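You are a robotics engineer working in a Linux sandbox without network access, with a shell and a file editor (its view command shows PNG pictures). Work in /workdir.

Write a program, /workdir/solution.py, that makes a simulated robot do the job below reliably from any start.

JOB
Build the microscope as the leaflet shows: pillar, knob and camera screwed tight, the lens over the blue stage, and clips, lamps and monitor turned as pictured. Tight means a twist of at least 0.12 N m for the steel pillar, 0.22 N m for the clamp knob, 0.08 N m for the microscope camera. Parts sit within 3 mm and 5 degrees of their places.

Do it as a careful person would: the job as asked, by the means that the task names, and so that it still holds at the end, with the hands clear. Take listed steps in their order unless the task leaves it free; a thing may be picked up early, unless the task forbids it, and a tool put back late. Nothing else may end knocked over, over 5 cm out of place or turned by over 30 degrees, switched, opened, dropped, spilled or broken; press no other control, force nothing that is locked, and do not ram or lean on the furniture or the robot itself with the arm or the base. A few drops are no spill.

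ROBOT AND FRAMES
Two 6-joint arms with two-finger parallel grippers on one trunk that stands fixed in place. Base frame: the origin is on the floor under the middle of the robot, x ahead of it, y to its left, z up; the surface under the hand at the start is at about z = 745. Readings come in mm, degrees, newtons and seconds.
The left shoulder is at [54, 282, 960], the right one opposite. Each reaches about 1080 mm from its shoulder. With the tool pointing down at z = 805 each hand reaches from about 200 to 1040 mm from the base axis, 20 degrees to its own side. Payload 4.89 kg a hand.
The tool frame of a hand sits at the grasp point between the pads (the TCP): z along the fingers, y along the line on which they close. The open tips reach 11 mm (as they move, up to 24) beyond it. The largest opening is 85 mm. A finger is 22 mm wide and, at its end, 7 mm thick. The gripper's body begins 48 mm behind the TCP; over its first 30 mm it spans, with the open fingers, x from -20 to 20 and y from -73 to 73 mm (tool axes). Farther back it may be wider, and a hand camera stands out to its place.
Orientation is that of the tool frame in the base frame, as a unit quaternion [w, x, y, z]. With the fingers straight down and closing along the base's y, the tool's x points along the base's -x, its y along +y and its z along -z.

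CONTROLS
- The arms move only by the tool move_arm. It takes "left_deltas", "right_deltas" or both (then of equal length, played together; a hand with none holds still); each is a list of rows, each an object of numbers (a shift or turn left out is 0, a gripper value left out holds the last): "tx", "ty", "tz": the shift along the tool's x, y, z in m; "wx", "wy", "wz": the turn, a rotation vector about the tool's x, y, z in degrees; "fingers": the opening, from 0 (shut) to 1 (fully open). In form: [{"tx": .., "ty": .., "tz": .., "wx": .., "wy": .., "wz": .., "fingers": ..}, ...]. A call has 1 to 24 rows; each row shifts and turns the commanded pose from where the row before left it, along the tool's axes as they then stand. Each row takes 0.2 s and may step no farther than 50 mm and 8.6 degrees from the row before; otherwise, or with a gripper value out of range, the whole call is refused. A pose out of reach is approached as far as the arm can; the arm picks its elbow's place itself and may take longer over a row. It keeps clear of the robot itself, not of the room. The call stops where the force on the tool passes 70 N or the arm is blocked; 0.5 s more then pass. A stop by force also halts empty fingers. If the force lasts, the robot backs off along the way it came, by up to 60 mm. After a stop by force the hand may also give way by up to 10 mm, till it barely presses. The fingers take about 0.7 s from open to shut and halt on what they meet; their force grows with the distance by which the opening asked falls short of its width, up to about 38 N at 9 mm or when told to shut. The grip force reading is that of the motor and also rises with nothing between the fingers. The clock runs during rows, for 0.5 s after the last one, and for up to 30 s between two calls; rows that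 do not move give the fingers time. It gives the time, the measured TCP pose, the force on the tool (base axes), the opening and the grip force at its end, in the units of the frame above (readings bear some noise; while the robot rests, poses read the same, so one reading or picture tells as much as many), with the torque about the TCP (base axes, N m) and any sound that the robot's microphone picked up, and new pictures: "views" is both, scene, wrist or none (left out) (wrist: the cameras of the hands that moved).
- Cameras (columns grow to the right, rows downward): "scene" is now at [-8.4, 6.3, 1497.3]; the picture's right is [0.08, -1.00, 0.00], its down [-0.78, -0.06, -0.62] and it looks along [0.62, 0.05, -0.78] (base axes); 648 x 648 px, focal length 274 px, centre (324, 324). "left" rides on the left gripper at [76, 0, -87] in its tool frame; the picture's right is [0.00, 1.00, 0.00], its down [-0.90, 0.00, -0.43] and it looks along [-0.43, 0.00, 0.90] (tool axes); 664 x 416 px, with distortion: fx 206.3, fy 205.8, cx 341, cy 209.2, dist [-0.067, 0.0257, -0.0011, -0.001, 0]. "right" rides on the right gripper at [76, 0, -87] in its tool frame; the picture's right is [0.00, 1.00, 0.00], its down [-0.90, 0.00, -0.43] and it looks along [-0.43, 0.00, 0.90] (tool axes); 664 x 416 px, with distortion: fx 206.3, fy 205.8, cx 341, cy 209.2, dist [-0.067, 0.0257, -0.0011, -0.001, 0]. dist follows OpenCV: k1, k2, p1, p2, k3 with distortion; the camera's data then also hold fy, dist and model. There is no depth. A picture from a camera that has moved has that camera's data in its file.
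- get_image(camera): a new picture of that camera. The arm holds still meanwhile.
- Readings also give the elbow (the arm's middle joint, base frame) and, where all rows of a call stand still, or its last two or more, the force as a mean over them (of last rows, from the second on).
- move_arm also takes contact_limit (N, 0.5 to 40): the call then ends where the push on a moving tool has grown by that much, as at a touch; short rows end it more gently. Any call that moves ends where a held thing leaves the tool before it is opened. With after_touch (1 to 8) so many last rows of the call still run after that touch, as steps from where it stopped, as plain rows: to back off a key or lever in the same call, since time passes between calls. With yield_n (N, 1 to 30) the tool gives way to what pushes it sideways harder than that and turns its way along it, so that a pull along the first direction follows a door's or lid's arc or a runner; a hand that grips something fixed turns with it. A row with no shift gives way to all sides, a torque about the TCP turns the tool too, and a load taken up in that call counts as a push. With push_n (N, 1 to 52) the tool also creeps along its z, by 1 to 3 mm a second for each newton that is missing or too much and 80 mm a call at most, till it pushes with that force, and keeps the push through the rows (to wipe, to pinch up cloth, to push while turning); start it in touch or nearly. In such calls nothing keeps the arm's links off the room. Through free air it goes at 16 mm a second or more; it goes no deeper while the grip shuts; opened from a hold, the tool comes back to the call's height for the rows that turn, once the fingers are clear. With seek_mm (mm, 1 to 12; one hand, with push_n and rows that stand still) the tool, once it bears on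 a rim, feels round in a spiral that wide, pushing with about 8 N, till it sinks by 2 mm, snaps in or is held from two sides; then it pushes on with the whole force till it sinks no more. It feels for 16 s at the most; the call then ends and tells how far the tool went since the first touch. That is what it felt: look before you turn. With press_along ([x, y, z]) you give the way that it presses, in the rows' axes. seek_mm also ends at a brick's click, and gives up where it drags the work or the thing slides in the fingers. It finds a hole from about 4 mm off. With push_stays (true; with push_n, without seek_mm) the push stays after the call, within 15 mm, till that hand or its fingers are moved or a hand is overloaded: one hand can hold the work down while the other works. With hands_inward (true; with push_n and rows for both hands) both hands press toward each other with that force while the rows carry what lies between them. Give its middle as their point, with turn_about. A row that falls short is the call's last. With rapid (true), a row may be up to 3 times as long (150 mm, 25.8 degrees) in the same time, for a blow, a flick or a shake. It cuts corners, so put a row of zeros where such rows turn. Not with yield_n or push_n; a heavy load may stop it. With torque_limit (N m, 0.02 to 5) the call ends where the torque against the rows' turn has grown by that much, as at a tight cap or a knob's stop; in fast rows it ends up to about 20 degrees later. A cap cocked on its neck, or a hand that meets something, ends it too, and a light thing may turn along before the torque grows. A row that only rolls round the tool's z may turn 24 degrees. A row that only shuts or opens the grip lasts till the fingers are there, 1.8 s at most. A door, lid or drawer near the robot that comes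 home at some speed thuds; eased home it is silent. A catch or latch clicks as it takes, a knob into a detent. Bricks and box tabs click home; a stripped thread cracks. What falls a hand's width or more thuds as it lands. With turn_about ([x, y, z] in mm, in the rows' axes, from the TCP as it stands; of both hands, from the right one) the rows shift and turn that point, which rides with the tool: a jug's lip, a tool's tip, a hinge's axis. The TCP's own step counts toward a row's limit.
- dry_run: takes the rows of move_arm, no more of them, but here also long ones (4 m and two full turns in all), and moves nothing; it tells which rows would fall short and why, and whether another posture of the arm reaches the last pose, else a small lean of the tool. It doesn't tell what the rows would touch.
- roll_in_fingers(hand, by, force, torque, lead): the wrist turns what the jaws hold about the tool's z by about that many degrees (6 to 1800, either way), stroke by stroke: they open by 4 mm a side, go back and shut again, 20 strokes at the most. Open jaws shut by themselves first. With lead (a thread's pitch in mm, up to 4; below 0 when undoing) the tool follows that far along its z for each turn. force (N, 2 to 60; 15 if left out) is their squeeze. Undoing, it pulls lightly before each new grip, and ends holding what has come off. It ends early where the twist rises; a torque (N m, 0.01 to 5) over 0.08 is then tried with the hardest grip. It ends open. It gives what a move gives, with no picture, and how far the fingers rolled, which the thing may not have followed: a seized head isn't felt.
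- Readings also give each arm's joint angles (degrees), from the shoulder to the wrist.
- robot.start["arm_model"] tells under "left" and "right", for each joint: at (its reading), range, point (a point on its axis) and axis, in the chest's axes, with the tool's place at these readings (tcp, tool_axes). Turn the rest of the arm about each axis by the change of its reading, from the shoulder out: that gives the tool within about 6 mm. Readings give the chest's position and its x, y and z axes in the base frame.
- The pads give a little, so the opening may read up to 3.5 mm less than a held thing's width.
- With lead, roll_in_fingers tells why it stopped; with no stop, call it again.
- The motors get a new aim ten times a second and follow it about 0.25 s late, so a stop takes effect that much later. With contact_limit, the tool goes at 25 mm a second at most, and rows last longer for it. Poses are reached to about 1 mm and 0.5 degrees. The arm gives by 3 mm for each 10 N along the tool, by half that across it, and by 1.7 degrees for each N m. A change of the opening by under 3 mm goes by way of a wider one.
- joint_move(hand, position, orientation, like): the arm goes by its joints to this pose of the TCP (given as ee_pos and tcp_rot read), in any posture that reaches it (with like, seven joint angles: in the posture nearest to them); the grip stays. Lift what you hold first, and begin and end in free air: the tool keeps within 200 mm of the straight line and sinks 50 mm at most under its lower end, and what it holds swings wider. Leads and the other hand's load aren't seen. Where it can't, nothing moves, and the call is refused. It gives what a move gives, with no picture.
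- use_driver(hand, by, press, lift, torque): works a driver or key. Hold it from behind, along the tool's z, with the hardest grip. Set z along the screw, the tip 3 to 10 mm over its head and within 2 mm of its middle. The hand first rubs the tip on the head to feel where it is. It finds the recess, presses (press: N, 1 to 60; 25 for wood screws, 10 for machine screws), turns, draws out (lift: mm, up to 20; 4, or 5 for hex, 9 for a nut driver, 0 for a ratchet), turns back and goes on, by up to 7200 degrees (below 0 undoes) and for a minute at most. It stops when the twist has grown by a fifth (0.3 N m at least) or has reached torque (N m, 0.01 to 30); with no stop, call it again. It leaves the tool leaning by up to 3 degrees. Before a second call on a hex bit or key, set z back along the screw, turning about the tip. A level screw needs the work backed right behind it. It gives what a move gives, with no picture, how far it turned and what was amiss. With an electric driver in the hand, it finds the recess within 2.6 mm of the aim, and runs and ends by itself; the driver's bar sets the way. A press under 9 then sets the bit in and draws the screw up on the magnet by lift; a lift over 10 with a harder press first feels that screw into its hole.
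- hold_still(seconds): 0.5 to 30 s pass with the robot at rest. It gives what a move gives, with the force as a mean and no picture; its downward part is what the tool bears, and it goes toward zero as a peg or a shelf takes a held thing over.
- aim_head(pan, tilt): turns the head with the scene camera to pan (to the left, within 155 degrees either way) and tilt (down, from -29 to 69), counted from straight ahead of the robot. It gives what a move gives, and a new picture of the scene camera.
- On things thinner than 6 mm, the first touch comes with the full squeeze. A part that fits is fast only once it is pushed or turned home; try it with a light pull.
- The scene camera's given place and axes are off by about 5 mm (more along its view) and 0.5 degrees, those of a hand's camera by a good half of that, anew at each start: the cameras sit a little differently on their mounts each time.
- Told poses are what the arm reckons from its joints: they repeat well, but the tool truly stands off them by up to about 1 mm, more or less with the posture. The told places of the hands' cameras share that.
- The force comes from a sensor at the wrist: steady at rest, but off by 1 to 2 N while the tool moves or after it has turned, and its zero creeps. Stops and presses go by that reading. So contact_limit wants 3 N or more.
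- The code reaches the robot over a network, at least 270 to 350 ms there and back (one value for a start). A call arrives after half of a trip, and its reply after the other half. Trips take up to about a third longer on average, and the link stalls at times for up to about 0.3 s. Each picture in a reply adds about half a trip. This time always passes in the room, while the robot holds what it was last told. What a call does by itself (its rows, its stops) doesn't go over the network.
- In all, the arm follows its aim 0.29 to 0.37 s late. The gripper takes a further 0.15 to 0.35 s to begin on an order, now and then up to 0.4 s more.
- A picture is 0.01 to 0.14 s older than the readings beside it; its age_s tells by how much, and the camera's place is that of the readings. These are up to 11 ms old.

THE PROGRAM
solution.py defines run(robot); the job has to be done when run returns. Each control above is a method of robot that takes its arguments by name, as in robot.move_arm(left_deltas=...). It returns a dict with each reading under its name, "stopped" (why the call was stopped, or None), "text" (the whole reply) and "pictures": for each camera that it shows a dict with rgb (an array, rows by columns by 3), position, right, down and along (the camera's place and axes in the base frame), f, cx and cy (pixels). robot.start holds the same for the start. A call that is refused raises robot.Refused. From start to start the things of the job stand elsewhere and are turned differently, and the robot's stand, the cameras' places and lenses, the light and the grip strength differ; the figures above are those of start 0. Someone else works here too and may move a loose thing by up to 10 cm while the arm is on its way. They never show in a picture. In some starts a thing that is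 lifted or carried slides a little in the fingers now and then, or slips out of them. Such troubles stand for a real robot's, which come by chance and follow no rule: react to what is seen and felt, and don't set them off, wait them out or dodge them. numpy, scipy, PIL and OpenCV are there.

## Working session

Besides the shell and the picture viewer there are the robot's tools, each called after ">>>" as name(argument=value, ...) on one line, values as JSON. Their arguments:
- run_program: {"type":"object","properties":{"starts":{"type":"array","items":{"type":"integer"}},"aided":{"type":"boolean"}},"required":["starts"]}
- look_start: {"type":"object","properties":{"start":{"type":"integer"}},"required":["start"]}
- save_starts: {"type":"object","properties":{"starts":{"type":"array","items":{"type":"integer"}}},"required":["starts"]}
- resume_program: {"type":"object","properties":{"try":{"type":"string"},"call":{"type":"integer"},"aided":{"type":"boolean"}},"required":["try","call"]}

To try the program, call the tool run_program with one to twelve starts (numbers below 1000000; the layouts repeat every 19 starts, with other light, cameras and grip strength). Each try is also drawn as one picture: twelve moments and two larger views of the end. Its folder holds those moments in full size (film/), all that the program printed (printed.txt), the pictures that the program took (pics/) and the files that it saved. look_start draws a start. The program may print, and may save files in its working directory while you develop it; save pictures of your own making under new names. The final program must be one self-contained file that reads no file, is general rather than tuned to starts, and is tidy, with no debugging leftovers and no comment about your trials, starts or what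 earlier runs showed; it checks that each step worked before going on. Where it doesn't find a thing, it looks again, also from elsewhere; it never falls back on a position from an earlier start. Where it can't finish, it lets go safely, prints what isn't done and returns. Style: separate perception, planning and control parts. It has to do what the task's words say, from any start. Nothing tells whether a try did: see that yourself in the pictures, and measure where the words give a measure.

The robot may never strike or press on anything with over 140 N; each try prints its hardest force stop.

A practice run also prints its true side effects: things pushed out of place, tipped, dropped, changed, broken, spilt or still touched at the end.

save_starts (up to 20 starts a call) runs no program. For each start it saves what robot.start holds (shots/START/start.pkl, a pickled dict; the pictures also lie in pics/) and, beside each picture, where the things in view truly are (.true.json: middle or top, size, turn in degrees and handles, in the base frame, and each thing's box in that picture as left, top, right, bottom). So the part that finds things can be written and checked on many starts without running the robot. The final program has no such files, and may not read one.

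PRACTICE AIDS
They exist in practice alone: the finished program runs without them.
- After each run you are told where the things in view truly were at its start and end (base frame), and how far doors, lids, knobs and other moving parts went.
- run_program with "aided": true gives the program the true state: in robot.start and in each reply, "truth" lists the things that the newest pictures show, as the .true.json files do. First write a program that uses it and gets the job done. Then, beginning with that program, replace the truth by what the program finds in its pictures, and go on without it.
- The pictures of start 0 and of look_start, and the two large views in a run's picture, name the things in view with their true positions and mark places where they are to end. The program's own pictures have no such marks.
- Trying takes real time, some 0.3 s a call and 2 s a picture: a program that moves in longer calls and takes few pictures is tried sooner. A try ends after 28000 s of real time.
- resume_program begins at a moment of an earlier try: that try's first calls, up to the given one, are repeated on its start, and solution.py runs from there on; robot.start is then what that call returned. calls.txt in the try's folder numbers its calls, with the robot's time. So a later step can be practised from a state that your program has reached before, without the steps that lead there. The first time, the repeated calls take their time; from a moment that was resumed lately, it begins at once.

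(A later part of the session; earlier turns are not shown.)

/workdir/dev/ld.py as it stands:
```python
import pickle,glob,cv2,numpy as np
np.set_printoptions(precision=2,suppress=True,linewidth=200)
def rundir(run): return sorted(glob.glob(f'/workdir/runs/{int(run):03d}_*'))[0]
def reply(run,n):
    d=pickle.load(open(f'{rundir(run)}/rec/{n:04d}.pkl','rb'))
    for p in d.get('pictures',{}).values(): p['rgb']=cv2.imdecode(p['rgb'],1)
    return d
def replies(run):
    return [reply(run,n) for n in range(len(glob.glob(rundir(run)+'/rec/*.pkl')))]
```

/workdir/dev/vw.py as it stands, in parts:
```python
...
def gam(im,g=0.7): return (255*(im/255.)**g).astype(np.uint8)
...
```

View /tmp/a.png

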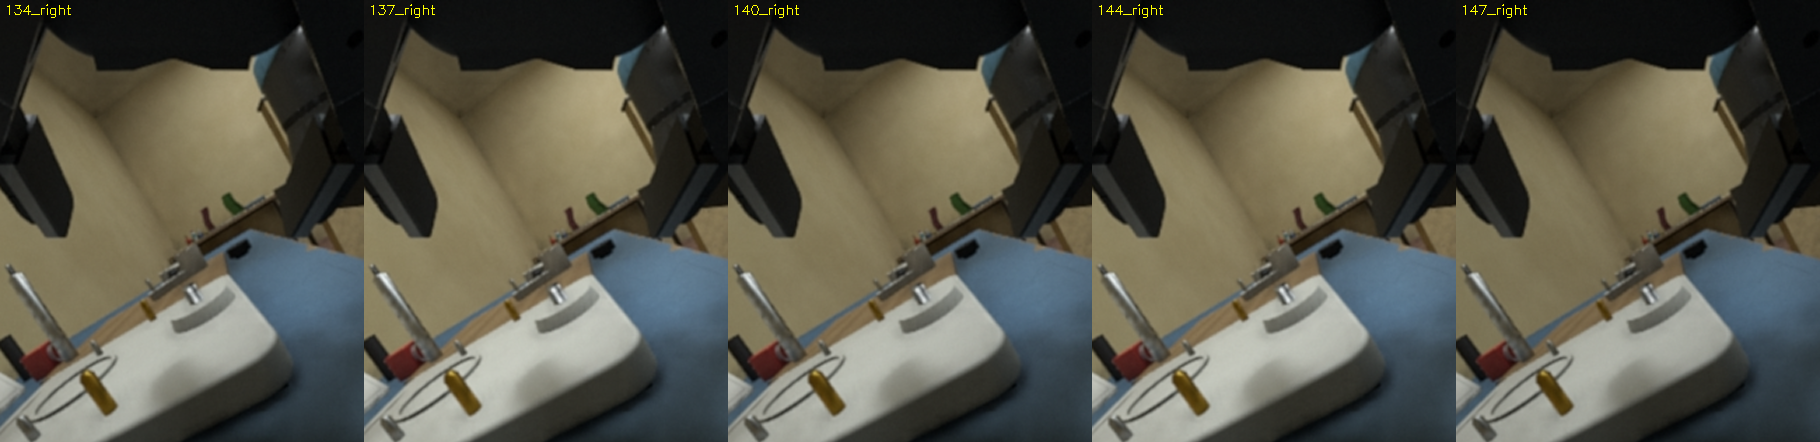

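```bash
cd /workdir; awk '/^#### (47|48|56|115) /{p=1;print;next} /^####/{p=0} p' runs/005_start0/replies.txt | grep -v -e '^left_' -e '^chest' -e '^head' | cut -c1-600; awk '/^#### (20) /{p=1;print;next} /^####/{p=0} p' runs/005_start0/replies.txt | grep -v -e '^right_' -e '^chest' -e '^head' | cut -c1-600
```

```text
#### 47 move_arm {'right_deltas': '21 rows', 'views': 'wrist'}
clock: 108.5
right_ee_pos: [411.6, 53.3, 867.6]
right_tcp_rot: [0.221, 0.883, 0.371, -0.184]
right_wrist_force: [1.5, -0.5, 1.6]
right_torque: [0.12, 0.15, -0.17]
right_opening: 85.2
right_grasp_force: 0.1
right_joint angles: [46.2, 38.6, 0.0, 77.5, 85.7, 104.4, -175.4]
right_elbow: [238.0, -224.0, 1292.2]
right hand out of reach, approached as far as the arm can: row 15 (row 15: joint 6 at its end (1 is at the shoulder); short by 2.0 mm and 6.0 degrees)
right joints allow a turn about the tool's z of: [350.0, 0.0]
#### 48 move_arm {'right_deltas': '12 rows', 'views': 'wrist'}
clock: 110.0
right_ee_pos: [410.4, 53.3, 867.4]
right_tcp_rot: [0.225, 0.881, 0.373, -0.183]
right_wrist_force: [1.8, -1.1, 2.1]
right_torque: [0.24, 0.18, -0.22]
right_opening: 85.2
right_grasp_force: 0.0
right_joint angles: [46.5, 38.7, 0.0, 77.4, 85.3, 104.9, -175.4]
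right_elbow: [237.9, -223.0, 1292.1]
right hand out of reach, approached as far as the arm can: row 1 (row 1: joint 6 at its end (1 is at the shoulder); short by 2.0 mm and 7.0 degrees)
right joints allow a turn about the tool's z of: [350.0, 0.0]
#### 56 move_arm {'right_deltas': '3 rows', 'views': 'none'}
clock: 124.9
right_ee_pos: [409.1, 55.3, 867.3]
right_tcp_rot: [0.232, 0.878, 0.379, -0.179]
right_wrist_force: [1.7, -0.9, 2.0]
right_mean force: [1.65, -0.97, 2.01]
right_torque: [0.2, 0.18, -0.2]
right_opening: 0.0
right_grasp_force: 28.4
right_joint angles: [47.0, 38.8, 0.0, 77.3, 85.4, 105.7, -175.4]
right_elbow: [235.9, -220.1, 1290.9]
right joints allow a turn about the tool's z of: [350.0, 0.0]
#### 115 dry_run {'left_deltas': '2 rows'}
left hand would fall short: row 1, 2 (row 1: the arm would meet the other arm; short by 268.0 mm and 0.0 degrees; no clear posture reaches the last pose from here)
#### 20 move_arm {'left_deltas': '24 rows', 'contact_limit': 4}
clock: 48.3
left_ee_pos: [410.2, 20.1, 790.3]
left_tcp_rot: [0.001, 0.001, 1.0, 0.001]
left_wrist_force: [0.0, 0.0, 0.8]
left_torque: [0.01, -0.01, 0.0]
left_opening: 0.0
left_grasp_force: 27.7
left_joint angles: [34.3, 24.9, 0.0, 118.1, 143.1, 90.2, 34.2]
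left_elbow: [204.0, 312.9, 1344.9]
left joints allow a turn about the tool's z of: [210.0, -140.0]
stopped in row 3 (left hand): the force on the tool changed by as much as was asked; the commanded pose now lies on the row's line, as far along as the tool got
```

```bash
mkdir -p /workdir/src; cd /workdir; cat > src/a_geometry.py <<'E'
"""Builds the board microscope of the leaflet with two arms.

Parts of the file: geometry and shapes, perception, planning, control, and the job itself.
Lengths are in mm, angles in degrees, poses are 4 x 4 matrices.
"""
import itertools
from dataclasses import dataclass, field
from functools import lru_cache

import cv2
import numpy as np
from scipy import ndimage
from scipy.spatial import cKDTree
from scipy.spatial.transform import Rotation

# ======================================================================================
# Geometry
# ======================================================================================

X, Y, Z = np.eye(3)
ORIGIN = np.zeros(3)


def unit(v):
    v = np.asarray(v, float)
    return v / np.maximum(np.linalg.norm(v, axis=-1, keepdims=True), 1e-9)


def norm(v):
    return float(np.linalg.norm(v))


def shift(x=0.0, y=0.0, z=0.0):
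    pose = np.eye(4)
    pose[:3, 3] = x, y, z
    return pose


def turn(rotvec, about=ORIGIN):
    """The turn by a rotation vector in degrees about a point."""
    pose = np.eye(4)
    pose[:3, :3] = cv2.Rodrigues(np.radians(np.asarray(rotvec, float)))[0]
    pose[:3, 3] = about - pose[:3, :3] @ about
    return pose


def frame(x, z, origin):
    """The pose with this z axis whose x axis is nearest to the given one."""
    z = unit(z)
    y = unit(np.cross(z, x))
    pose = np.eye(4)
    pose[:3] = np.column_stack([np.cross(y, z), y, z, origin])
    return pose


def inverse(pose):
    out = np.eye(4)
    out[:3, :3] = pose[:3, :3].T
    out[:3, 3] = -pose[:3, :3].T @ pose[:3, 3]
    return out


def carry(pose, points):
    return np.asarray(points, float) @ pose[:3, :3].T + pose[:3, 3]


def rotvec_of(pose):
    return Rotation.from_matrix(pose[:3, :3]).as_rotvec(degrees=True)


def angle_between(a, b):
    return float(np.degrees(np.arccos(np.clip(unit(a) @ unit(b), -1, 1))))


def heading(v):
    return float(np.degrees(np.arctan2(v[1], v[0])))


def wrap(angle, period=360.0):
    return (angle + period / 2) % period - period / 2


def gap(a, b):
    """Distance and angle between two poses."""
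    return norm(a[:3, 3] - b[:3, 3]), norm(rotvec_of(inverse(a) @ b))


def swing(a, b, about=ORIGIN):
    """The smallest turn that takes direction a to direction b."""
    return turn(unit(np.cross(a, b)) * angle_between(a, b), about)


def between(a, b, step, angle):
    """Evenly spaced poses after a, up to and including b."""
    length, swept = gap(a, b)
    count = max(1, int(np.ceil(max(length / step, swept / angle) - 1e-6)))
    spin = rotvec_of(inverse(a) @ b)
    return [shift(*(b[:3, 3] - a[:3, 3]) * t) @ a @ turn(spin * t) for t in np.arange(1, count + 1) / count]


# ======================================================================================
# Shapes
# ======================================================================================

def fractions(length, spacing, least=1):
    count = max(least, int(length / spacing + 0.37))
    return (np.arange(count) + 0.5) / count


def line_edge(a, b, spacing, r0=0.0, r1=0.0):
    """Edge samples as rows of point, tangent and the radius of the rounding about the edge."""
    t = fractions(norm(b - a), spacing)[:, None]
    rows = np.hstack([a + t * (b - a), np.tile(unit(b - a), (len(t), 1)), r0 + t * (r1 - r0)])
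    return np.vstack([rows, rows * [1, 1, 1, -1, -1, -1, 1]]) if r0 else rows


def circle_edge(pose, radius, spacing):
    a = 2 * np.pi * fractions(2 * np.pi * radius, spacing, 8)[:, None]
    u, v = pose[:3, 0], pose[:3, 1]
    return np.hstack([pose[:3, 3] + radius * (u * np.cos(a) + v * np.sin(a)), v * np.cos(a) - u * np.sin(a), 0 * a])


@dataclass
class Rod:
    """A cylinder or cone from a to b, possibly bored. `rims` tells which of its ends show an edge."""
    a: tuple
    b: tuple
    radius: float
    colour: str = None
    end_radius: float = None
    bore: float = 0.0
    rims: str = "ab"

    def __post_init__(self):
        self.a, self.b = np.array(self.a, float), np.array(self.b, float)
        self.end_radius = self.end_radius or self.radius
        self.length = norm(self.b - self.a)
        axis = unit(self.b - self.a)
        self.pose = frame(X if abs(axis[0]) < 0.9 else Y, axis, self.a)

    def planes(self):
        axis = self.pose[:3, 2]
        a = np.arange(14)[:, None] * 2 * np.pi / 14
        out = self.pose[:3, 0] * np.cos(a) + self.pose[:3, 1] * np.sin(a)
        sides = unit(out - axis * (self.end_radius - self.radius) / self.length)
        return np.vstack([sides, -axis, axis]), np.vstack([self.a + out * self.radius * 0.978, self.a, self.b])

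    def edges(self, spacing):
        rows = [line_edge(self.a, self.b, spacing, self.radius, self.end_radius)]
        for end, height, radius in (("a", 0, self.radius), ("b", self.length, self.end_radius)):
            if end in self.rims:
                rows += [circle_edge(self.pose @ shift(z=height), r, spacing) for r in (radius, self.bore) if r]
        return np.vstack(rows)

    def skin(self, spacing):
        steps = np.linspace(0, 1, int(self.length / spacing) + 2)
        rings = [(t * self.length, self.radius + t * (self.end_radius - self.radius)) for t in steps]
        for height, radius in (rings[0], rings[-1]):
            rings += [(height, self.bore + t * (radius - self.bore)) for t in fractions(radius - self.bore, spacing)]
        return np.vstack([circle_edge(self.pose @ shift(z=h), r, spacing)[:, :3] for h, r in rings])


@dataclass
class Block:
    """A box over three ranges. `soft` rounds all of its edges, `corner` the upright ones alone."""
    x: tuple
    y: tuple
    z: tuple
    colour: str = None
    soft: float = 0.0
    corner: float = 0.0
    pose: np.ndarray = field(default_factory=lambda: np.eye(4))

    def __post_init__(self):
        ranges = np.sort(np.array([self.x, self.y, self.z], float))
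        self.half = (ranges[:, 1] - ranges[:, 0]) / 2
        self.pose = self.pose @ shift(*ranges.mean(1))

    def planes(self):
        normals = np.vstack([np.eye(3), -np.eye(3)])
        points = normals * (self.half - 0.3 * self.soft)
        if self.corner:
            signs = np.array([(i, j, 0) for i in (-1, 1) for j in (-1, 1)])
            normals = np.vstack([normals, unit(signs)])
            points = np.vstack([points, signs * (self.half - 0.33 * self.corner)])
        return normals @ self.pose[:3, :3].T, carry(self.pose, points)

    def edges(self, spacing):
        core, rows = self.half - self.soft, []
        inner = self.half - [self.corner, self.corner, self.soft] if self.corner else core
        for k, axis in enumerate(np.eye(3)):
            half, radius = (inner, self.corner) if self.corner and k == 2 else (core, self.soft)
            for signs in itertools.product((-1, 1), repeat=2):
                middle = np.insert(signs, k, 0) * half
                rows.append(line_edge(middle - axis * inner, middle + axis * inner, spacing, radius, radius))
        rows = np.vstack(rows)
        return np.hstack([carry(self.pose, rows[:, :3]), rows[:, 3:6] @ self.pose[:3, :3].T, rows[:, 6:]])

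    def skin(self, spacing):
        steps = [np.linspace(-1, 1, int(2 * h / spacing) + 2) for h in self.half]
        grid = np.stack(np.meshgrid(*steps), -1).reshape(-1, 3)
        return carry(self.pose, grid[np.abs(grid).max(1) == 1] * self.half)


def post(z0, z1, radius, colour=None, at=(0, 0), **options):
    return Rod((*at, z0), (*at, z1), radius, colour, **options)


class Shape:
    """A union of convex solids, with samples of its edges and of its skin."""

    def __init__(self, solids, spacing=2.0):
        self.solids = solids
        planes = [solid.planes() for solid in solids]
        most = max(len(normals) for normals, _ in planes)
        self.normals = np.array([np.resize(n, (most, 3)) for n, _ in planes], np.float32)
        self.offsets = np.array([np.resize((n * p).sum(1), most) for n, p in planes], np.float32)
        self.edges = np.vstack([solid.edges(spacing) for solid in solids])
        skins = [solid.skin(2 * spacing) for solid in solids]
        self.skin = np.vstack(skins)
        self.colours = np.concatenate([[solid.colour or ""] * len(s) for solid, s in zip(solids, skins)])
        self.low, self.high = self.skin.min(0), self.skin.max(0)
        self.middle = (self.low + self.high) / 2
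        self.reach = np.linalg.norm(self.skin - self.middle, axis=1).max()

    def heights(self, points):
        """How far each point lies outside each plane: solids by planes by points."""
        return self.normals @ np.asarray(points, np.float32).T - self.offsets[:, :, None]

    def distance(self, points):
        return self.heights(points).max(1).min(0)

    def hides(self, points, eye, margin=-0.25):
        """Whether the shape, grown by the margin, lies between each point and the eye."""
        near, far = self.heights(points) - margin, self.heights(eye[None]) - margin
        slope = near - far
        slope[np.abs(slope) < 1e-6] = 1e-6
        crossing = near / slope
        enter = np.where(slope > 0, crossing, 0).max(1)
        leave = np.where(slope < 0, crossing, 1).min(1)
        return (np.maximum(enter, 0) < np.minimum(leave, 1)).any(0)

    def outline(self, eye):
        """Points and tangents of all edges as they lie for this eye, hidden ones included."""
        points, tangents, radii = self.edges[:, :3], self.edges[:, 3:6], self.edges[:, 6:]
        sight = eye - points
        sight -= tangents * (sight * tangents).sum(1, keepdims=True)
        lean = np.minimum(radii / np.maximum(np.linalg.norm(sight, axis=1, keepdims=True), 1e-6), 1)
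        sight = unit(sight)
        out = sight * lean + np.cross(tangents, sight) * np.sqrt(1 - lean ** 2)
        return points + np.where(lean < 0.9, radii, 0) * out, tangents


@dataclass(eq=False)
class Body:
    """A shape at a pose."""
    shape: Shape
    pose: np.ndarray

    @property
    def middle(self):
        return carry(self.pose, self.shape.middle)

    def skin(self):
        return carry(self.pose, self.shape.skin)

    def distance(self, points):
        return self.shape.distance(carry(inverse(self.pose), points))

    def hides(self, points, eye, margin):
        sight = unit(points - eye)
        near = np.linalg.norm(np.cross(sight, self.middle - eye), axis=1) < self.shape.reach + margin
        hidden = np.zeros(len(points), bool)
        if near.any():
            back = inverse(self.pose)
            hidden[near] = self.shape.hides(carry(back, points[near]), carry(back, eye), margin)
        return hidden
E
cat > dev/ba.py <<'E'
# feature bundle adjustment of the hand-eye offset
import sys; sys.path.insert(0,'/workdir/dev'); sys.path.insert(0,'/workdir/src')
from ld import *
from a_geometry import *
from scipy.optimize import least_squares
def campose(p):
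    return frame(np.array(p['right']),np.array(p['along']),np.array(p['position']))
def KD(p): return np.array([[p['f'],0,p['cx']-.5],[0,p.get('fy',p['f']),p['cy']-.5],[0,0,1]]),np.array(p.get('dist',np.zeros(5)),float)
def matches(ps):
    sift=cv2.SIFT_create(contrastThreshold=0.012); F=[]
    for p in ps:
        g=cv2.cvtColor(p['rgb'],cv2.COLOR_RGB2GRAY); m=np.full(g.shape,255,np.uint8); m[235:,195:285]=0;m[235:,405:490]=0;m[300:]=0
        k,d=sift.detectAndCompute(g,m); K,D=KD(p)
        uv=np.array([a.pt for a in k])-0.25
        xy=cv2.undistortPointsIter(uv[:,None],K,D,None,None,(3,50,1e-9))[:,0]
        F.append((unit(np.c_[xy,np.ones(len(xy))]),d))
    out=[]
    for i,j in itertools.combinations(range(len(ps)),2):
        A,B=campose(ps[i]),campose(ps[j])
        if not 25<norm(A[:3,3]-B[:3,3])<250: continue
        mm=[a for a,b in cv2.BFMatcher().knnMatch(F[i][1],F[j][1],k=2) if a.distance<0.75*b.distance]
        if len(mm)<5: continue
        a=F[i][0][[m.queryIdx for m in mm]]; b=F[j][0][[m.trainIdx for m in mm]]
        r=epi(A,B,a,b); ok=abs(r)<10
        if ok.sum()>=5: out.append((i,j,a[ok],b[ok]))
    return out
def epi(A,B,a,b):
    a=a@A[:3,:3].T;b=b@B[:3,:3].T;t=unit(B[:3,3]-A[:3,3])
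    ta,tb=np.cross(t,a),np.cross(t,b)
    return 206*(ta*b).sum(1)/np.sqrt((ta**2).sum(1)+(tb**2).sum(1))
if __name__=='__main__':
    import json
    for h in ['left','right']:
        ps=[]
        for f in sorted(glob.glob(f'/workdir/runs/00[345]*/pics/*_{h}.png')):
            p=json.load(open(f[:-4]+'.json')); p['rgb']=cv2.imread(f)[:,:,::-1].copy()
            if all(norm(np.array(p['position'])-q['position'])>5 for q in ps): ps.append(p)
        M=matches(ps); print(len(ps),len(M),sum(len(m[2]) for m in M))
        P=[campose(p) for p in ps]
        def res(x):
            C=shift(*x[:3])@turn(x[3:6])
            return np.concatenate([epi(P[i]@C,P[j]@C,a,b) for i,j,a,b in M])
        s=least_squares(res,np.zeros(6),loss='cauchy',f_scale=0.5)
        print(h,s.x,np.median(abs(res(np.zeros(6)))),np.median(abs(res(s.x))),0.3*np.sqrt(np.diag(np.linalg.inv(s.jac.T@s.jac))))
E
time python3 dev/ba.py
```

```text
62 322 10830
left [-2.55  0.53  6.14 -0.1  -0.25  0.16] 0.622322730587179 0.2788295655976888 [0.04 0.05 0.04 0.01 0.01 0.  ]
28 107 2326
right [-1.55 -1.09  6.52 -0.08 -0.05  0.07] 0.7752940443514156 0.2286845710196411 [0.05 0.09 0.07 0.02 0.01 0.01]
real	0m12.964s
user	0m18.042s
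sys	0m0.907s
```

```bash
cd /workdir; cat > /tmp/b2.py <<'E'
import sys; sys.path.insert(0,'/workdir/dev')
from ba import *
import json
np.set_printoptions(precision=3)
for h in ['left','right']:
    ps=[]
    for f in sorted(glob.glob(f'/workdir/runs/00[345]*/pics/*_{h}.png')):
        p=json.load(open(f[:-4]+'.json')); p['rgb']=cv2.imread(f)[:,:,::-1].copy()
        if all(norm(np.array(p['position'])-q['position'])>5 for q in ps): ps.append(p)
    M=matches(ps); P=[campose(p) for p in ps]
    def adj(a,x):
        xy=a[:,:2]/a[:,2:]; r2=(xy**2).sum(1,keepdims=True)
        xy=xy*(1+x[6:8]/100+x[10]*r2/100)+x[8:10]/206
        return unit(np.c_[xy,np.ones(len(a))])
    def res(x):
        C=shift(*x[:3])@turn(x[3:6])
        return np.concatenate([epi(P[i]@C,P[j]@C,adj(a,x),adj(b,x)) for i,j,a,b in M])
    s=least_squares(res,np.zeros(11),loss='cauchy',f_scale=0.5)
    print(h,s.x,np.median(abs(res(s.x))),'\n',0.3*np.sqrt(np.diag(np.linalg.inv(s.jac.T@s.jac))))
E
python3 /tmp/b2.py; python3 - <<'E'
import sys; sys.path.insert(0,'/workdir/dev')
from ld import *
from vw import grid,gam
ims=[cv2.resize(gam(reply(5,n)['pictures']['left']['rgb'][170:416,130:550,::-1],0.5),None,fx=2,fy=2,interpolation=cv2.INTER_CUBIC) for n in (13,15,16,17)]
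cv2.imwrite('/tmp/a.png',grid(ims,2))
E
```

```text
left [-2.421  0.691  5.478 -0.141 -0.254  0.163 -0.396 -0.391 -0.144 -0.323 -0.022] 0.27750239439830116 
 [0.057 0.085 0.099 0.015 0.008 0.003 0.055 0.057 0.075 0.097 0.013]
right [-1.478 -1.183  6.318 -0.137 -0.024  0.07  -0.06  -0.145 -0.209 -0.112  0.012] 0.23167293407423012 
 [0.068 0.097 0.172 0.039 0.019 0.011 0.084 0.082 0.113 0.144 0.043]
```

View /tmp/a.png

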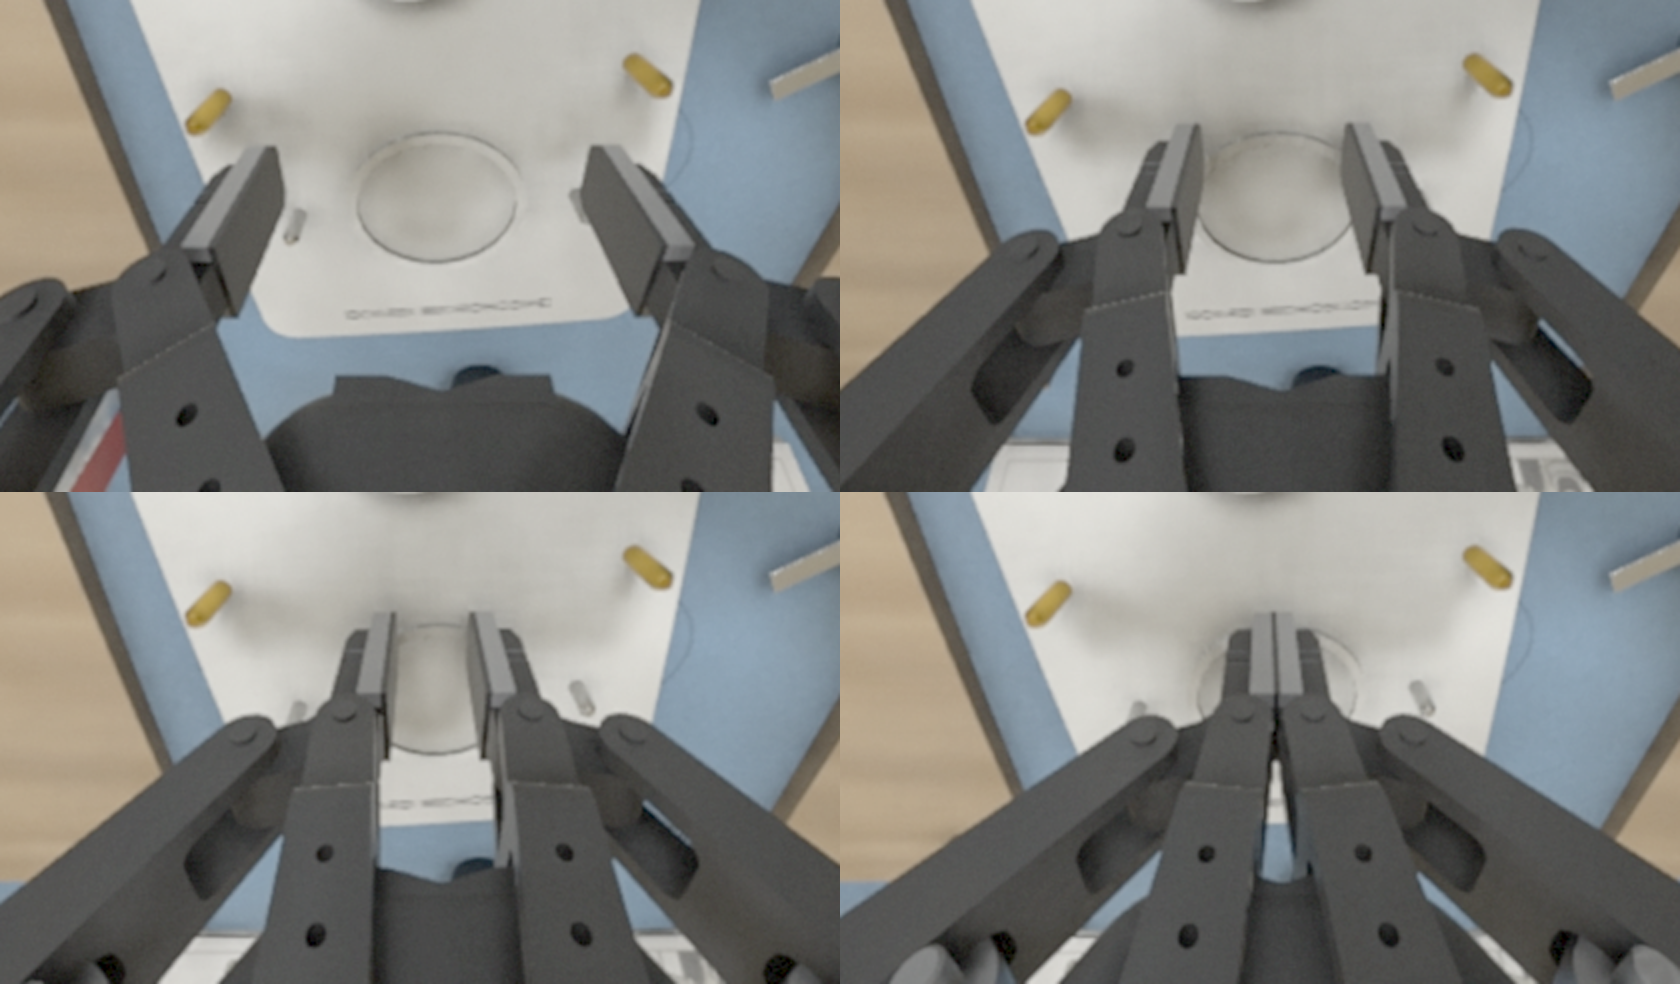

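```bash
cd /workdir; cat > src/c_fit.py <<'E'


# ======================================================================================
# Perception: pictures and fitting shapes to their edges
# ======================================================================================

def told_pose(picture):
    return frame(picture["right"], picture["along"], picture["position"])


class Camera:
    """What is learnt about a camera: how it sits on its mount, and its colour balance."""

    def __init__(self):
        self.offset = np.eye(4)
        self.gains = np.ones(3, np.float32)


class View:
    """One picture with its camera's place, and the hand that shows in it, if any."""

    def __init__(self, picture, camera, hand=None):
        self.camera, self.hand = camera, hand
        self.rgb = picture["rgb"]
        self.told = told_pose(picture)
        self.focal = np.array([picture["f"], picture.get("fy", picture["f"])])
        self.centre = np.array([picture["cx"], picture["cy"]]) - 0.5
        self.distortion = np.array(picture.get("dist", np.zeros(5)), float)
        smooth = cv2.GaussianBlur((self.rgb.astype(np.float32) / 255) ** 0.8, (0, 0), 0.6)
        self.slopes = [cv2.Scharr(smooth, -1, dx, 1 - dx, scale=255 / 32) for dx in (1, 0)]

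    @property
    def pose(self):
        return self.told @ self.camera.offset

    @property
    def eye(self):
        return self.pose[:3, 3]

    def project(self, points):
        local = carry(inverse(self.pose), points)
        depth = np.maximum(local[..., 2], 1e-3)
        x, y = np.clip(local[..., 0] / depth, -3, 3), np.clip(local[..., 1] / depth, -3, 3)
        k1, k2, p1, p2, k3 = self.distortion
        r2 = x * x + y * y
        radial = 1 + r2 * (k1 + r2 * (k2 + r2 * k3))
        bent = np.stack([x * radial + 2 * p1 * x * y + p2 * (r2 + 2 * x * x),
                         y * radial + p1 * (r2 + 2 * y * y) + 2 * p2 * x * y], -1)
        return bent * self.focal + self.centre

    def frames(self, pixels, border=4):
        return ((pixels > border) & (pixels < np.array(self.rgb.shape[1::-1]) - 1 - border)).all(-1)

    def sees(self, points, others=()):
        """Whether the points are in the picture with neither the hand nor another body before them."""
        seen = self.frames(self.project(points))
        for other, margin in [(self.hand, 1.2)] * (self.hand is not None) + [(o, -0.3) for o in others]:
            seen[seen] = ~other.hides(points[seen], self.eye, margin)
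        return seen


def sample(image, pixels, mode=cv2.INTER_LINEAR):
    return cv2.remap(image, pixels.astype(np.float32), None, mode, borderMode=cv2.BORDER_REPLICATE)


class Outline:
    """The edges of a body that a view should show, and where it shows them."""

    def __init__(self, body, view, others=()):
        self.body, self.view = body, view
        eye = carry(inverse(body.pose), view.eye)
        points, tangents = body.shape.outline(eye)
        shown = ~body.shape.hides(points, eye)
        self.whole = int(shown.sum())
        shown[shown] = view.sees(carry(body.pose, points[shown]), others)
        self.local, self.tangents = points[shown], tangents[shown]
        self.count = len(self.local)
        if self.count:
            self.place()
            self.trust = self.clearness()

    def place(self):
        self.points = carry(self.body.pose, self.local)
        nudged = self.view.project(self.points + np.vstack([ORIGIN, 0.05 * np.eye(3)])[:, None])
        self.pixels = nudged[0]
        per_mm = (nudged[1:] - self.pixels) / 0.05
        along = np.einsum("ink,ni->nk", per_mm, self.tangents @ self.body.pose[:3, :3].T)
        self.along = unit(along)
        self.across = self.along[:, ::-1] * [1, -1]
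        self.pull = np.einsum("ink,nk->ni", per_mm, self.across)
        self.stretch = np.minimum(np.linalg.norm(along, axis=1) / (np.linalg.norm(self.pull, axis=1) + 1e-9), 1)

    def clearness(self):
        """Lower for an edge that runs so near beside another one that the two blur together."""
        first, second = cKDTree(self.pixels).query_pairs(4.0, output_type="ndarray").T
        apart = np.abs(((self.pixels[second] - self.pixels[first]) * self.across[first]).sum(1))
        beside = (np.abs((self.across[first] * self.across[second]).sum(1)) > 0.94) & (apart > 0.7) & (apart < 3.2)
        trust = np.ones(self.count)
        trust[first[beside]] = trust[second[beside]] = 0.2
        return trust

    def match(self, search):
        """Finds for each sample the likeliest edge within so many pixels across it."""
        self.place()
        steps = np.arange(-np.ceil(search) - 0.5, np.ceil(search) + 0.6, 0.5)
        grid = self.pixels[:, None] + steps[:, None] * self.across[:, None]
        gx, gy = (sample(slope, grid, cv2.INTER_CUBIC) for slope in self.view.slopes)
        nx, ny = self.across.T.astype(np.float32)[:, :, None, None]
        strength = np.sqrt(((gx * nx + gy * ny) ** 2).sum(2))
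        askew = ((gx * ny - gy * nx) ** 2).sum(2)
        quality = (strength ** 2 / (strength ** 2 + 4 * askew + 9))[:, 1:-1]
        before, here, after = strength[:, :-2], strength[:, 1:-1], strength[:, 2:]
        quality = quality * ((here >= before) & (here > after))
        best = (quality * here ** 0.3 * np.exp(-(steps[1:-1] / search) ** 2)).argmax(1)
        pick = np.arange(self.count), best
        bend = np.minimum(before[pick] - 2 * here[pick] + after[pick], -1e-6)
        self.miss = steps[best + 1] + 0.25 * np.clip((before[pick] - after[pick]) / bend, -1, 1)
        self.quality = quality[pick]
        self.weight = self.quality * self.trust * self.stretch / (1 + (self.miss / (0.3 * search)) ** 2)

    def rows(self, axes):
        """Pixels that each sample moves across its edge per mm and degree of the body's motion in these axes."""
        spin = np.radians(np.cross(self.points - axes[:3, 3], self.pull))
        return np.hstack([self.pull @ axes[:3, :3], spin @ axes[:3, :3]])


def outlines_of(body, views, others=()):
    return [outline for outline in (Outline(body, view, others) for view in views) if outline.count > 5]


def agreement(body, views, others=(), slack=1.2):
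    """The share of a body's edges that the views show where they should be."""
    found, total = 0.0, 4.0
    for outline in outlines_of(body, views, others):
        outline.match(2.0)
        counts = outline.stretch * np.sqrt(outline.trust)
        found += (counts * outline.quality * np.exp(-(outline.miss / slack) ** 2)).sum()
        total += counts.sum()
    return found / total


def twist(step):
    return shift(*step[:3]) @ turn(step[3:])


def fit(body, views, play, others=(), axes=None, searches=(5, 3, 2, 1.5)):
    """A copy of the body, moved till its edges lie on those of the views.

    `play` is how far it may plausibly shift along and turn about the axes (default: upright, at its middle).
    """
    axes = shift(*body.middle) if axes is None else axes
    stiffness = np.diag(1 / np.maximum(play, 1e-3) ** 2)
    moved, total = Body(body.shape, body.pose), np.zeros(6)
    for search in searches:
        outlines = outlines_of(moved, views, others)
        for _ in range(2):
            left, right = stiffness.copy(), -stiffness @ total
            for outline in outlines:
                outline.match(search)
                rows = outline.rows(axes)
                weighted = rows.T * outline.weight / (0.5 * search) ** 2
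                left += weighted @ rows
                right += weighted @ outline.miss
            total += np.linalg.solve(left, right)
            moved.pose = axes @ twist(total) @ inverse(axes) @ body.pose
    return moved
E
cat > src/b_kit.py <<'E'


def tip_reach(opening):
    """How far the finger tips stand beyond the TCP; they swing forward as they close."""
    return float(np.sqrt(57.5 ** 2 - (opening / 2 - 5.7) ** 2) - 32.8)


def link(a, b, half_width, half_thickness):
    a, b = np.array([0, *a]), np.array([0, *b])
    return Block((-half_width, half_width), (-half_thickness, half_thickness), (-4, norm(b - a) + 4),
                 pose=frame(X, b - a, a))


def pad_solids(opening):
    half, tip = opening / 2, tip_reach(opening)
    return [Block((-11, 11), (s * half, s * (half + 7.5)), (tip - 37.5, tip)) for s in (-1, 1)]


@lru_cache(maxsize=200)
def gripper_shape(opening):
    half, tip = opening / 2, tip_reach(opening)
    solids = pad_solids(opening) + [post(-142, -74, 39), Block((-30, 30), (-32, 32), (-75, -64))]
    for s in (-1, 1):
        solids += [Block((-7.5, 7.5), (s * (half + 7), s * (half + 14)), (tip - 44, tip - 7)),
                   Block((-10, 10), (s * (half + 2), s * (half + 28)), (tip - 57, tip - 44)),
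                   link((s * 13.2, -77.3), (s * (half + 7.5), tip - 44.5), 19.5, 6),
                   link((s * (56 + 0.08 * opening), -64 - 0.27 * opening), (s * (half + 25.5), tip - 51), 13.5, 7)]
    return Shape(solids, 2.0)
E
cat > dev/S.py <<'E'
# loads the solution's sources as one module, plus dev helpers
import glob as _g, sys
sys.path.insert(0,'/workdir/dev')
for _f in sorted(_g.glob('/workdir/src/*.py')): exec(compile(open(_f).read(),_f,'exec'))
from ld import *
from vw import grid as mosaic, gam
def q2T(d,h):
    q=d[h+'_tcp_rot']; T=shift(*d[h+'_ee_pos']); T[:3,:3]=Rotation.from_quat([q[1],q[2],q[3],q[0]]).as_matrix(); return T
def mkview(d,h,cam):
    hand=Body(gripper_shape(round(d[h+'_opening'])),q2T(d,h)) if h+'_opening' in d else None
    v=View(d['pictures'][h],cam,hand); v.reply=d; v.name=h; return v
def fileview(run,n,cams):
    import json
    f=_g.glob(f'{rundir(run)}/pics/{n:03d}_*.png')[0]; h=f.split('_')[-1][:-4]
    p=json.load(open(f[:-4]+'.json')); p['rgb']=cv2.imread(f)[:,:,::-1].copy()
    T=told_pose(p)@turn(-90*Z)@turn(25.5*Y)@shift(-76,0,86.5)
    v=View(p,cams[h],Body(gripper_shape(85),T)); v.name=h; return v
def draw(v,bodies,c=None,size=None,n=400,others=(),label='',match=True):
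    c=bodies[0].middle if c is None else np.array(c,float); size=size or bodies[0].shape.reach*2.4
    a=unit(c-v.eye); d=norm(c-v.eye); r=np.cross(a,Z)
    if norm(r)<0.3: r=-v.pose[:3,0]-a*(-v.pose[:3,0]@a)
    r=unit(r); dn=np.cross(a,r); u=(np.arange(n)-(n-1)/2)*size/n
    im=gam(sample(v.rgb,v.project(c+u[None,:,None]*r+u[:,None,None]*dn),cv2.INTER_CUBIC)[:,:,::-1]).copy()
    for b in bodies:
        o=Outline(b,v,[x for x in others if x is not b])
        if not o.count: continue
        o.match(2); q=o.points-v.eye; z=q@a
        for x,y,m,ql in zip(q@r/z*d*n/size+(n-1)/2,q@dn/z*d*n/size+(n-1)/2,o.miss,o.quality):
            if abs(x)<5000 and abs(y)<5000: cv2.circle(im,(int(x*16),int(y*16)),14,(0,255,0) if (abs(m)<0.7 and ql>0.3) or not match else (0,0,255),-1,cv2.LINE_AA,4)
    cv2.putText(im,label,(3,13),0,0.45,(0,255,255),1)
    return im
E
cat > dev/meas.py <<'E'
from S import *
def measure(make,par,insts,fixed=(),searches=(5,4,3,3,2,2,1.5,1.5,1.5),psig=2.0,play=(5,5,.05,.05,.05,5),jit=0.4,show=True):
    """insts: list of [pose, views, (play)]; per-view jitter is estimated too"""
    keys=[k for k in par if k not in fixed]; p0=dict(par); par=dict(par); nk=len(keys)
    nv=sum(len(i[1]) for i in insts); N=nk+6*len(insts)+3*nv; tot=np.zeros(N)
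    sig=np.r_[[psig]*nk,np.concatenate([i[2] if len(i)>2 else play for i in insts]),[jit]*(3*nv)]
    for s in searches:
        sh=Shape(make(**par),1.5); ds=[Shape(make(**{**par,k:par[k]+1e-3}),1.5) for k in keys]
        A=np.diag(1/sig**2); b=-A@tot; vi=0; out=[]
        for ii,inst in enumerate(insts):
            ax=shift(*inst[0][:3,3]); T=ax@twist(tot[nk+6*ii:nk+6*ii+6])@inverse(ax)@inst[0]
            for v in inst[1]:
                j=nk+6*len(insts)+3*vi; vi+=1
                B=Body(sh,shift(*tot[j:j+3])@T); o=Outline(B,v); out.append((v,B,T,tot[j:j+3]))
                if o.count<5: continue
                o.match(s); eye=carry(inverse(B.pose),v.eye); P=sh.outline(eye)[0]
                idx=cKDTree(P).query(o.local)[1]; J=np.zeros((o.count,N))
                for k,d in enumerate(ds):
                    Q=d.outline(eye)[0]
                    if len(Q)==len(P): J[:,k]=(((Q-P)[idx]/1e-3)@T[:3,:3].T*o.pull).sum(1)
                J[:,nk+6*ii:nk+6*ii+6]=o.rows(ax); J[:,j:j+3]=o.pull
                W=J.T*o.weight/(0.3*s)**2; A+=W@J; b+=W@o.miss
        tot+=np.linalg.solve(A,b)
        for k,key in enumerate(keys): par[key]=p0[key]+tot[k]
    sd=np.sqrt(np.diag(np.linalg.inv(A)))
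    print(' '.join(f'{k}={par[k]:.2f}({sd[i]:.2f})' for i,k in enumerate(keys)))
    last=None
    for v,B,T,j in out:
        if T is not last: print('  pose',T[:3,3],'yaw %.1f tilt %.1f'%(heading(T[:3,0]),angle_between(T[:3,2],Z)),end=' '); last=T
    print(np.round([agreement(B,[v]) for v,B,T,j in out],2))
    return par,out
cams={h:Camera() for h in ('left','right')}
cams['left'].offset=twist([-2.5,.55,6.0,-.1,-.25,.16]); cams['right'].offset=twist([-1.55,-1.09,6.5,-.08,-.05,.07])
E
cat > /tmp/m1.py <<'E'
import sys; sys.path.insert(0,'/workdir/dev')
from meas import *
def base(top,hw,y0,y1,soft,cor,rr,rb,rh,cx,cr,ch,lx,ly,lr,lh,by,br,bh,sr,sh,bot):
    s=[Block((-hw,hw),(y0,y1),(bot,top),soft=soft,corner=cor),post(top,rh,rr,bore=rb),post(top,bh,br,at=(0,by)),post(bh,sh,sr,at=(0,by))]
    for k in (-1,1): s+=[post(top,ch,cr,at=(k*cx,0)),post(top,lh,lr,at=(k*lx,ly))]
    return s
V=[mkview(reply(5,n),'left',cams['left']) for n in range(3,14)]+[mkview(reply(5,n),'right',cams['right']) for n in [41,42,43,44,45,46,47,99]]
T=shift(422,20,745)@turn(95*Z)@shift(0,-25,0)
par=dict(top=19,hw=85,y0=-78,y1=128,soft=1.5,cor=14,rr=33,rb=30,rh=22,cx=53,cr=2.5,ch=31,lx=67,ly=52,lr=3.5,lh=38,by=103,br=21,bh=28,sr=5,sh=39,bot=3)
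par,out=measure(base,par,[[T,V]])
for v,B,T,j in out: print(j,v.told[:3,3]-carry(v.hand.pose,[76.2,0,-86 if v.name=='left' else -87.1]))
cv2.imwrite('/tmp/a.png',mosaic([draw(out[i][0],[out[i][1]],size=270,n=560) for i in (3,6,7,9,17,18)],3))
def pads(w):
    def f(hx,y0,y1,t0,t1):
        return [Block((-hx,hx),(s*(w/2+y0),s*(w/2+y1)),(tip_reach(w)+t0,tip_reach(w)+t1)) for s in (-1,1)]
    return f
ims=[]
for n,h in [(13,'left'),(14,'left'),(15,'left'),(16,'left'),(44,'right'),(52,'right'),(53,'right'),(54,'right')]:
    v=mkview(reply(5,n),h,cams[h]); H=v.hand; T=v.told@turn(-90*Z)@turn(25.5*Y)@shift(-76.2,0,86 if h=='left' else 87.1); v.hand=None
    par,out=measure(pads(v.reply[h+'_opening']),dict(hx=11,y0=0,y1=7.5,t0=-37.5,t1=0),[[T,[v]]],play=(3,3,.01,.01,.01,.01),jit=.001,searches=(3,2,2,1.5,1.5))
    print('   ->',(inverse(T)@out[0][2])[:3,3])
    if n in (13,16): ims+=[draw(v,[out[0][1]],n=420),draw(v,[H],c=carry(T,[0,0,-20]),size=220,n=420)]
cv2.imwrite('/tmp/b.png',mosaic(ims,4))
E
time python3 /tmp/m1.py
```

```text
top=18.92(0.20) hw=84.60(0.08) y0=-78.29(0.08) y1=126.80(0.13) soft=1.59(0.07) cor=16.32(1.02) rr=32.82(0.04) rb=29.52(0.03) rh=21.43(0.20) cx=51.97(0.06) cr=2.84(0.02) ch=30.74(0.21) lx=66.00(0.07) ly=52.08(0.06) lr=3.20(0.01) lh=36.70(0.20) by=99.94(0.10) br=19.87(0.02) bh=26.83(0.19) sr=4.15(0.02) sh=38.76(0.20) bot=3.02(0.21)
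  pose [445.69  22.27 745.  ] yaw 95.0 tilt 0.1 [0.76 0.74 0.78 0.8  0.81 0.76 0.72 0.73 0.78 0.81 0.79 0.76 0.75 0.8  0.79 0.77 0.75 0.74 0.65]
[ 0.33 -0.18 -0.58] [ 0.03  0.   -0.05]
[ 0.38 -0.12 -0.59] [0.3  0.35 0.12]
[ 0.48  0.05 -0.58] [-0.16  0.46 -0.09]
[ 0.51 -0.11 -0.75] [0.14 0.21 0.11]
[ 0.23  0.1  -0.74] [0.09 0.17 0.01]
[ 0.4   0.11 -0.72] [0.33 0.04 0.01]
[ 0.07 -0.05 -0.51] [-0.23 -0.27 -0.2 ]
[ 0.03 -0.1  -0.27] [-0.19 -0.06  0.14]
[ 0.31  0.08 -0.69] [-0.15  0.55 -0.25]
[ 0.3   0.13 -0.75] [0.1  0.24 0.  ]
[ 0.19  0.22 -0.5 ] [0.24 0.12 0.01]
[-0.72 -0.04  0.72] [-0.87  0.3   0.05]
[-0.51 -0.06  0.84] [-0.57  0.26  0.02]
[-0.2   0.07  0.67] [-0.25  0.4  -0.13]
[-0.37 -0.14  0.73] [-0.7   0.08  0.2 ]
[-0.22 -0.16  0.83] [-0.29 -0.08  0.24]
[-0.49 -0.09  0.8 ] [-0.49  0.12 -0.11]
[-0.24  0.27  0.93] [-0.68 -0.01 -0.04]
[-0.49  0.03  1.01] [-0.11 -0.17  0.12]
hx=10.79(0.17) y0=0.10(0.63) y1=6.78(0.74) t0=-36.99(0.81) t1=0.10(1.36)
  pose [410.12  20.5  799.6 ] yaw 179.9 tilt 179.8 [0.61]
   -> [ 0.11  0.13 -0.  ]
hx=10.70(0.17) y0=-0.06(0.47) y1=6.64(0.57) t0=-36.93(0.91) t1=0.09(1.45)
  pose [410.04  20.24 799.43] yaw 179.9 tilt 179.9 [0.61]
   -> [ 0.21  0.13 -0.  ]
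hx=10.58(0.18) y0=-0.07(0.31) y1=6.72(0.42) t0=-36.95(0.98) t1=-0.04(1.52)
  pose [410.01  20.25 799.43] yaw 179.9 tilt 179.9 [0.63]
   -> [ 0.13  0.14 -0.  ]
hx=10.80(0.20) y0=0.30(0.16) y1=7.15(0.27) t0=-35.90(1.02) t1=-1.33(1.53)
  pose [411.22  20.28 799.43] yaw 179.9 tilt 179.9 [0.66]
   -> [-0.98  0.17  0.  ]
hx=11.81(0.18) y0=0.71(0.64) y1=6.31(0.73) t0=-37.72(0.80) t1=0.19(1.36)
  pose [463.49  20.17 870.76] yaw -180.0 tilt 179.7 [0.64]
   -> [-0.44  0.   -0.  ]
hx=11.06(0.24) y0=0.31(0.68) y1=7.03(0.82) t0=-38.14(0.35) t1=-0.57(1.13)
  pose [407.87  54.29 867.5 ] yaw 41.9 tilt 145.9 [0.58]
   -> [-1.    0.07  0.62]
hx=10.98(0.26) y0=0.22(0.46) y1=7.11(0.62) t0=-38.00(0.46) t1=-0.85(1.27)
  pose [407.51  53.95 867.49] yaw 41.9 tilt 145.9 [0.55]
   -> [-1.44 -0.    0.85]
hx=11.17(0.33) y0=0.07(0.24) y1=6.77(0.39) t0=-38.59(0.53) t1=0.32(1.39)
  pose [408.35  55.01 867.5 ] yaw 41.9 tilt 145.9 [0.5]
   -> [-0.27 -0.02  0.15]
real	0m9.327s
user	0m14.417s
sys	0m0.388s
```

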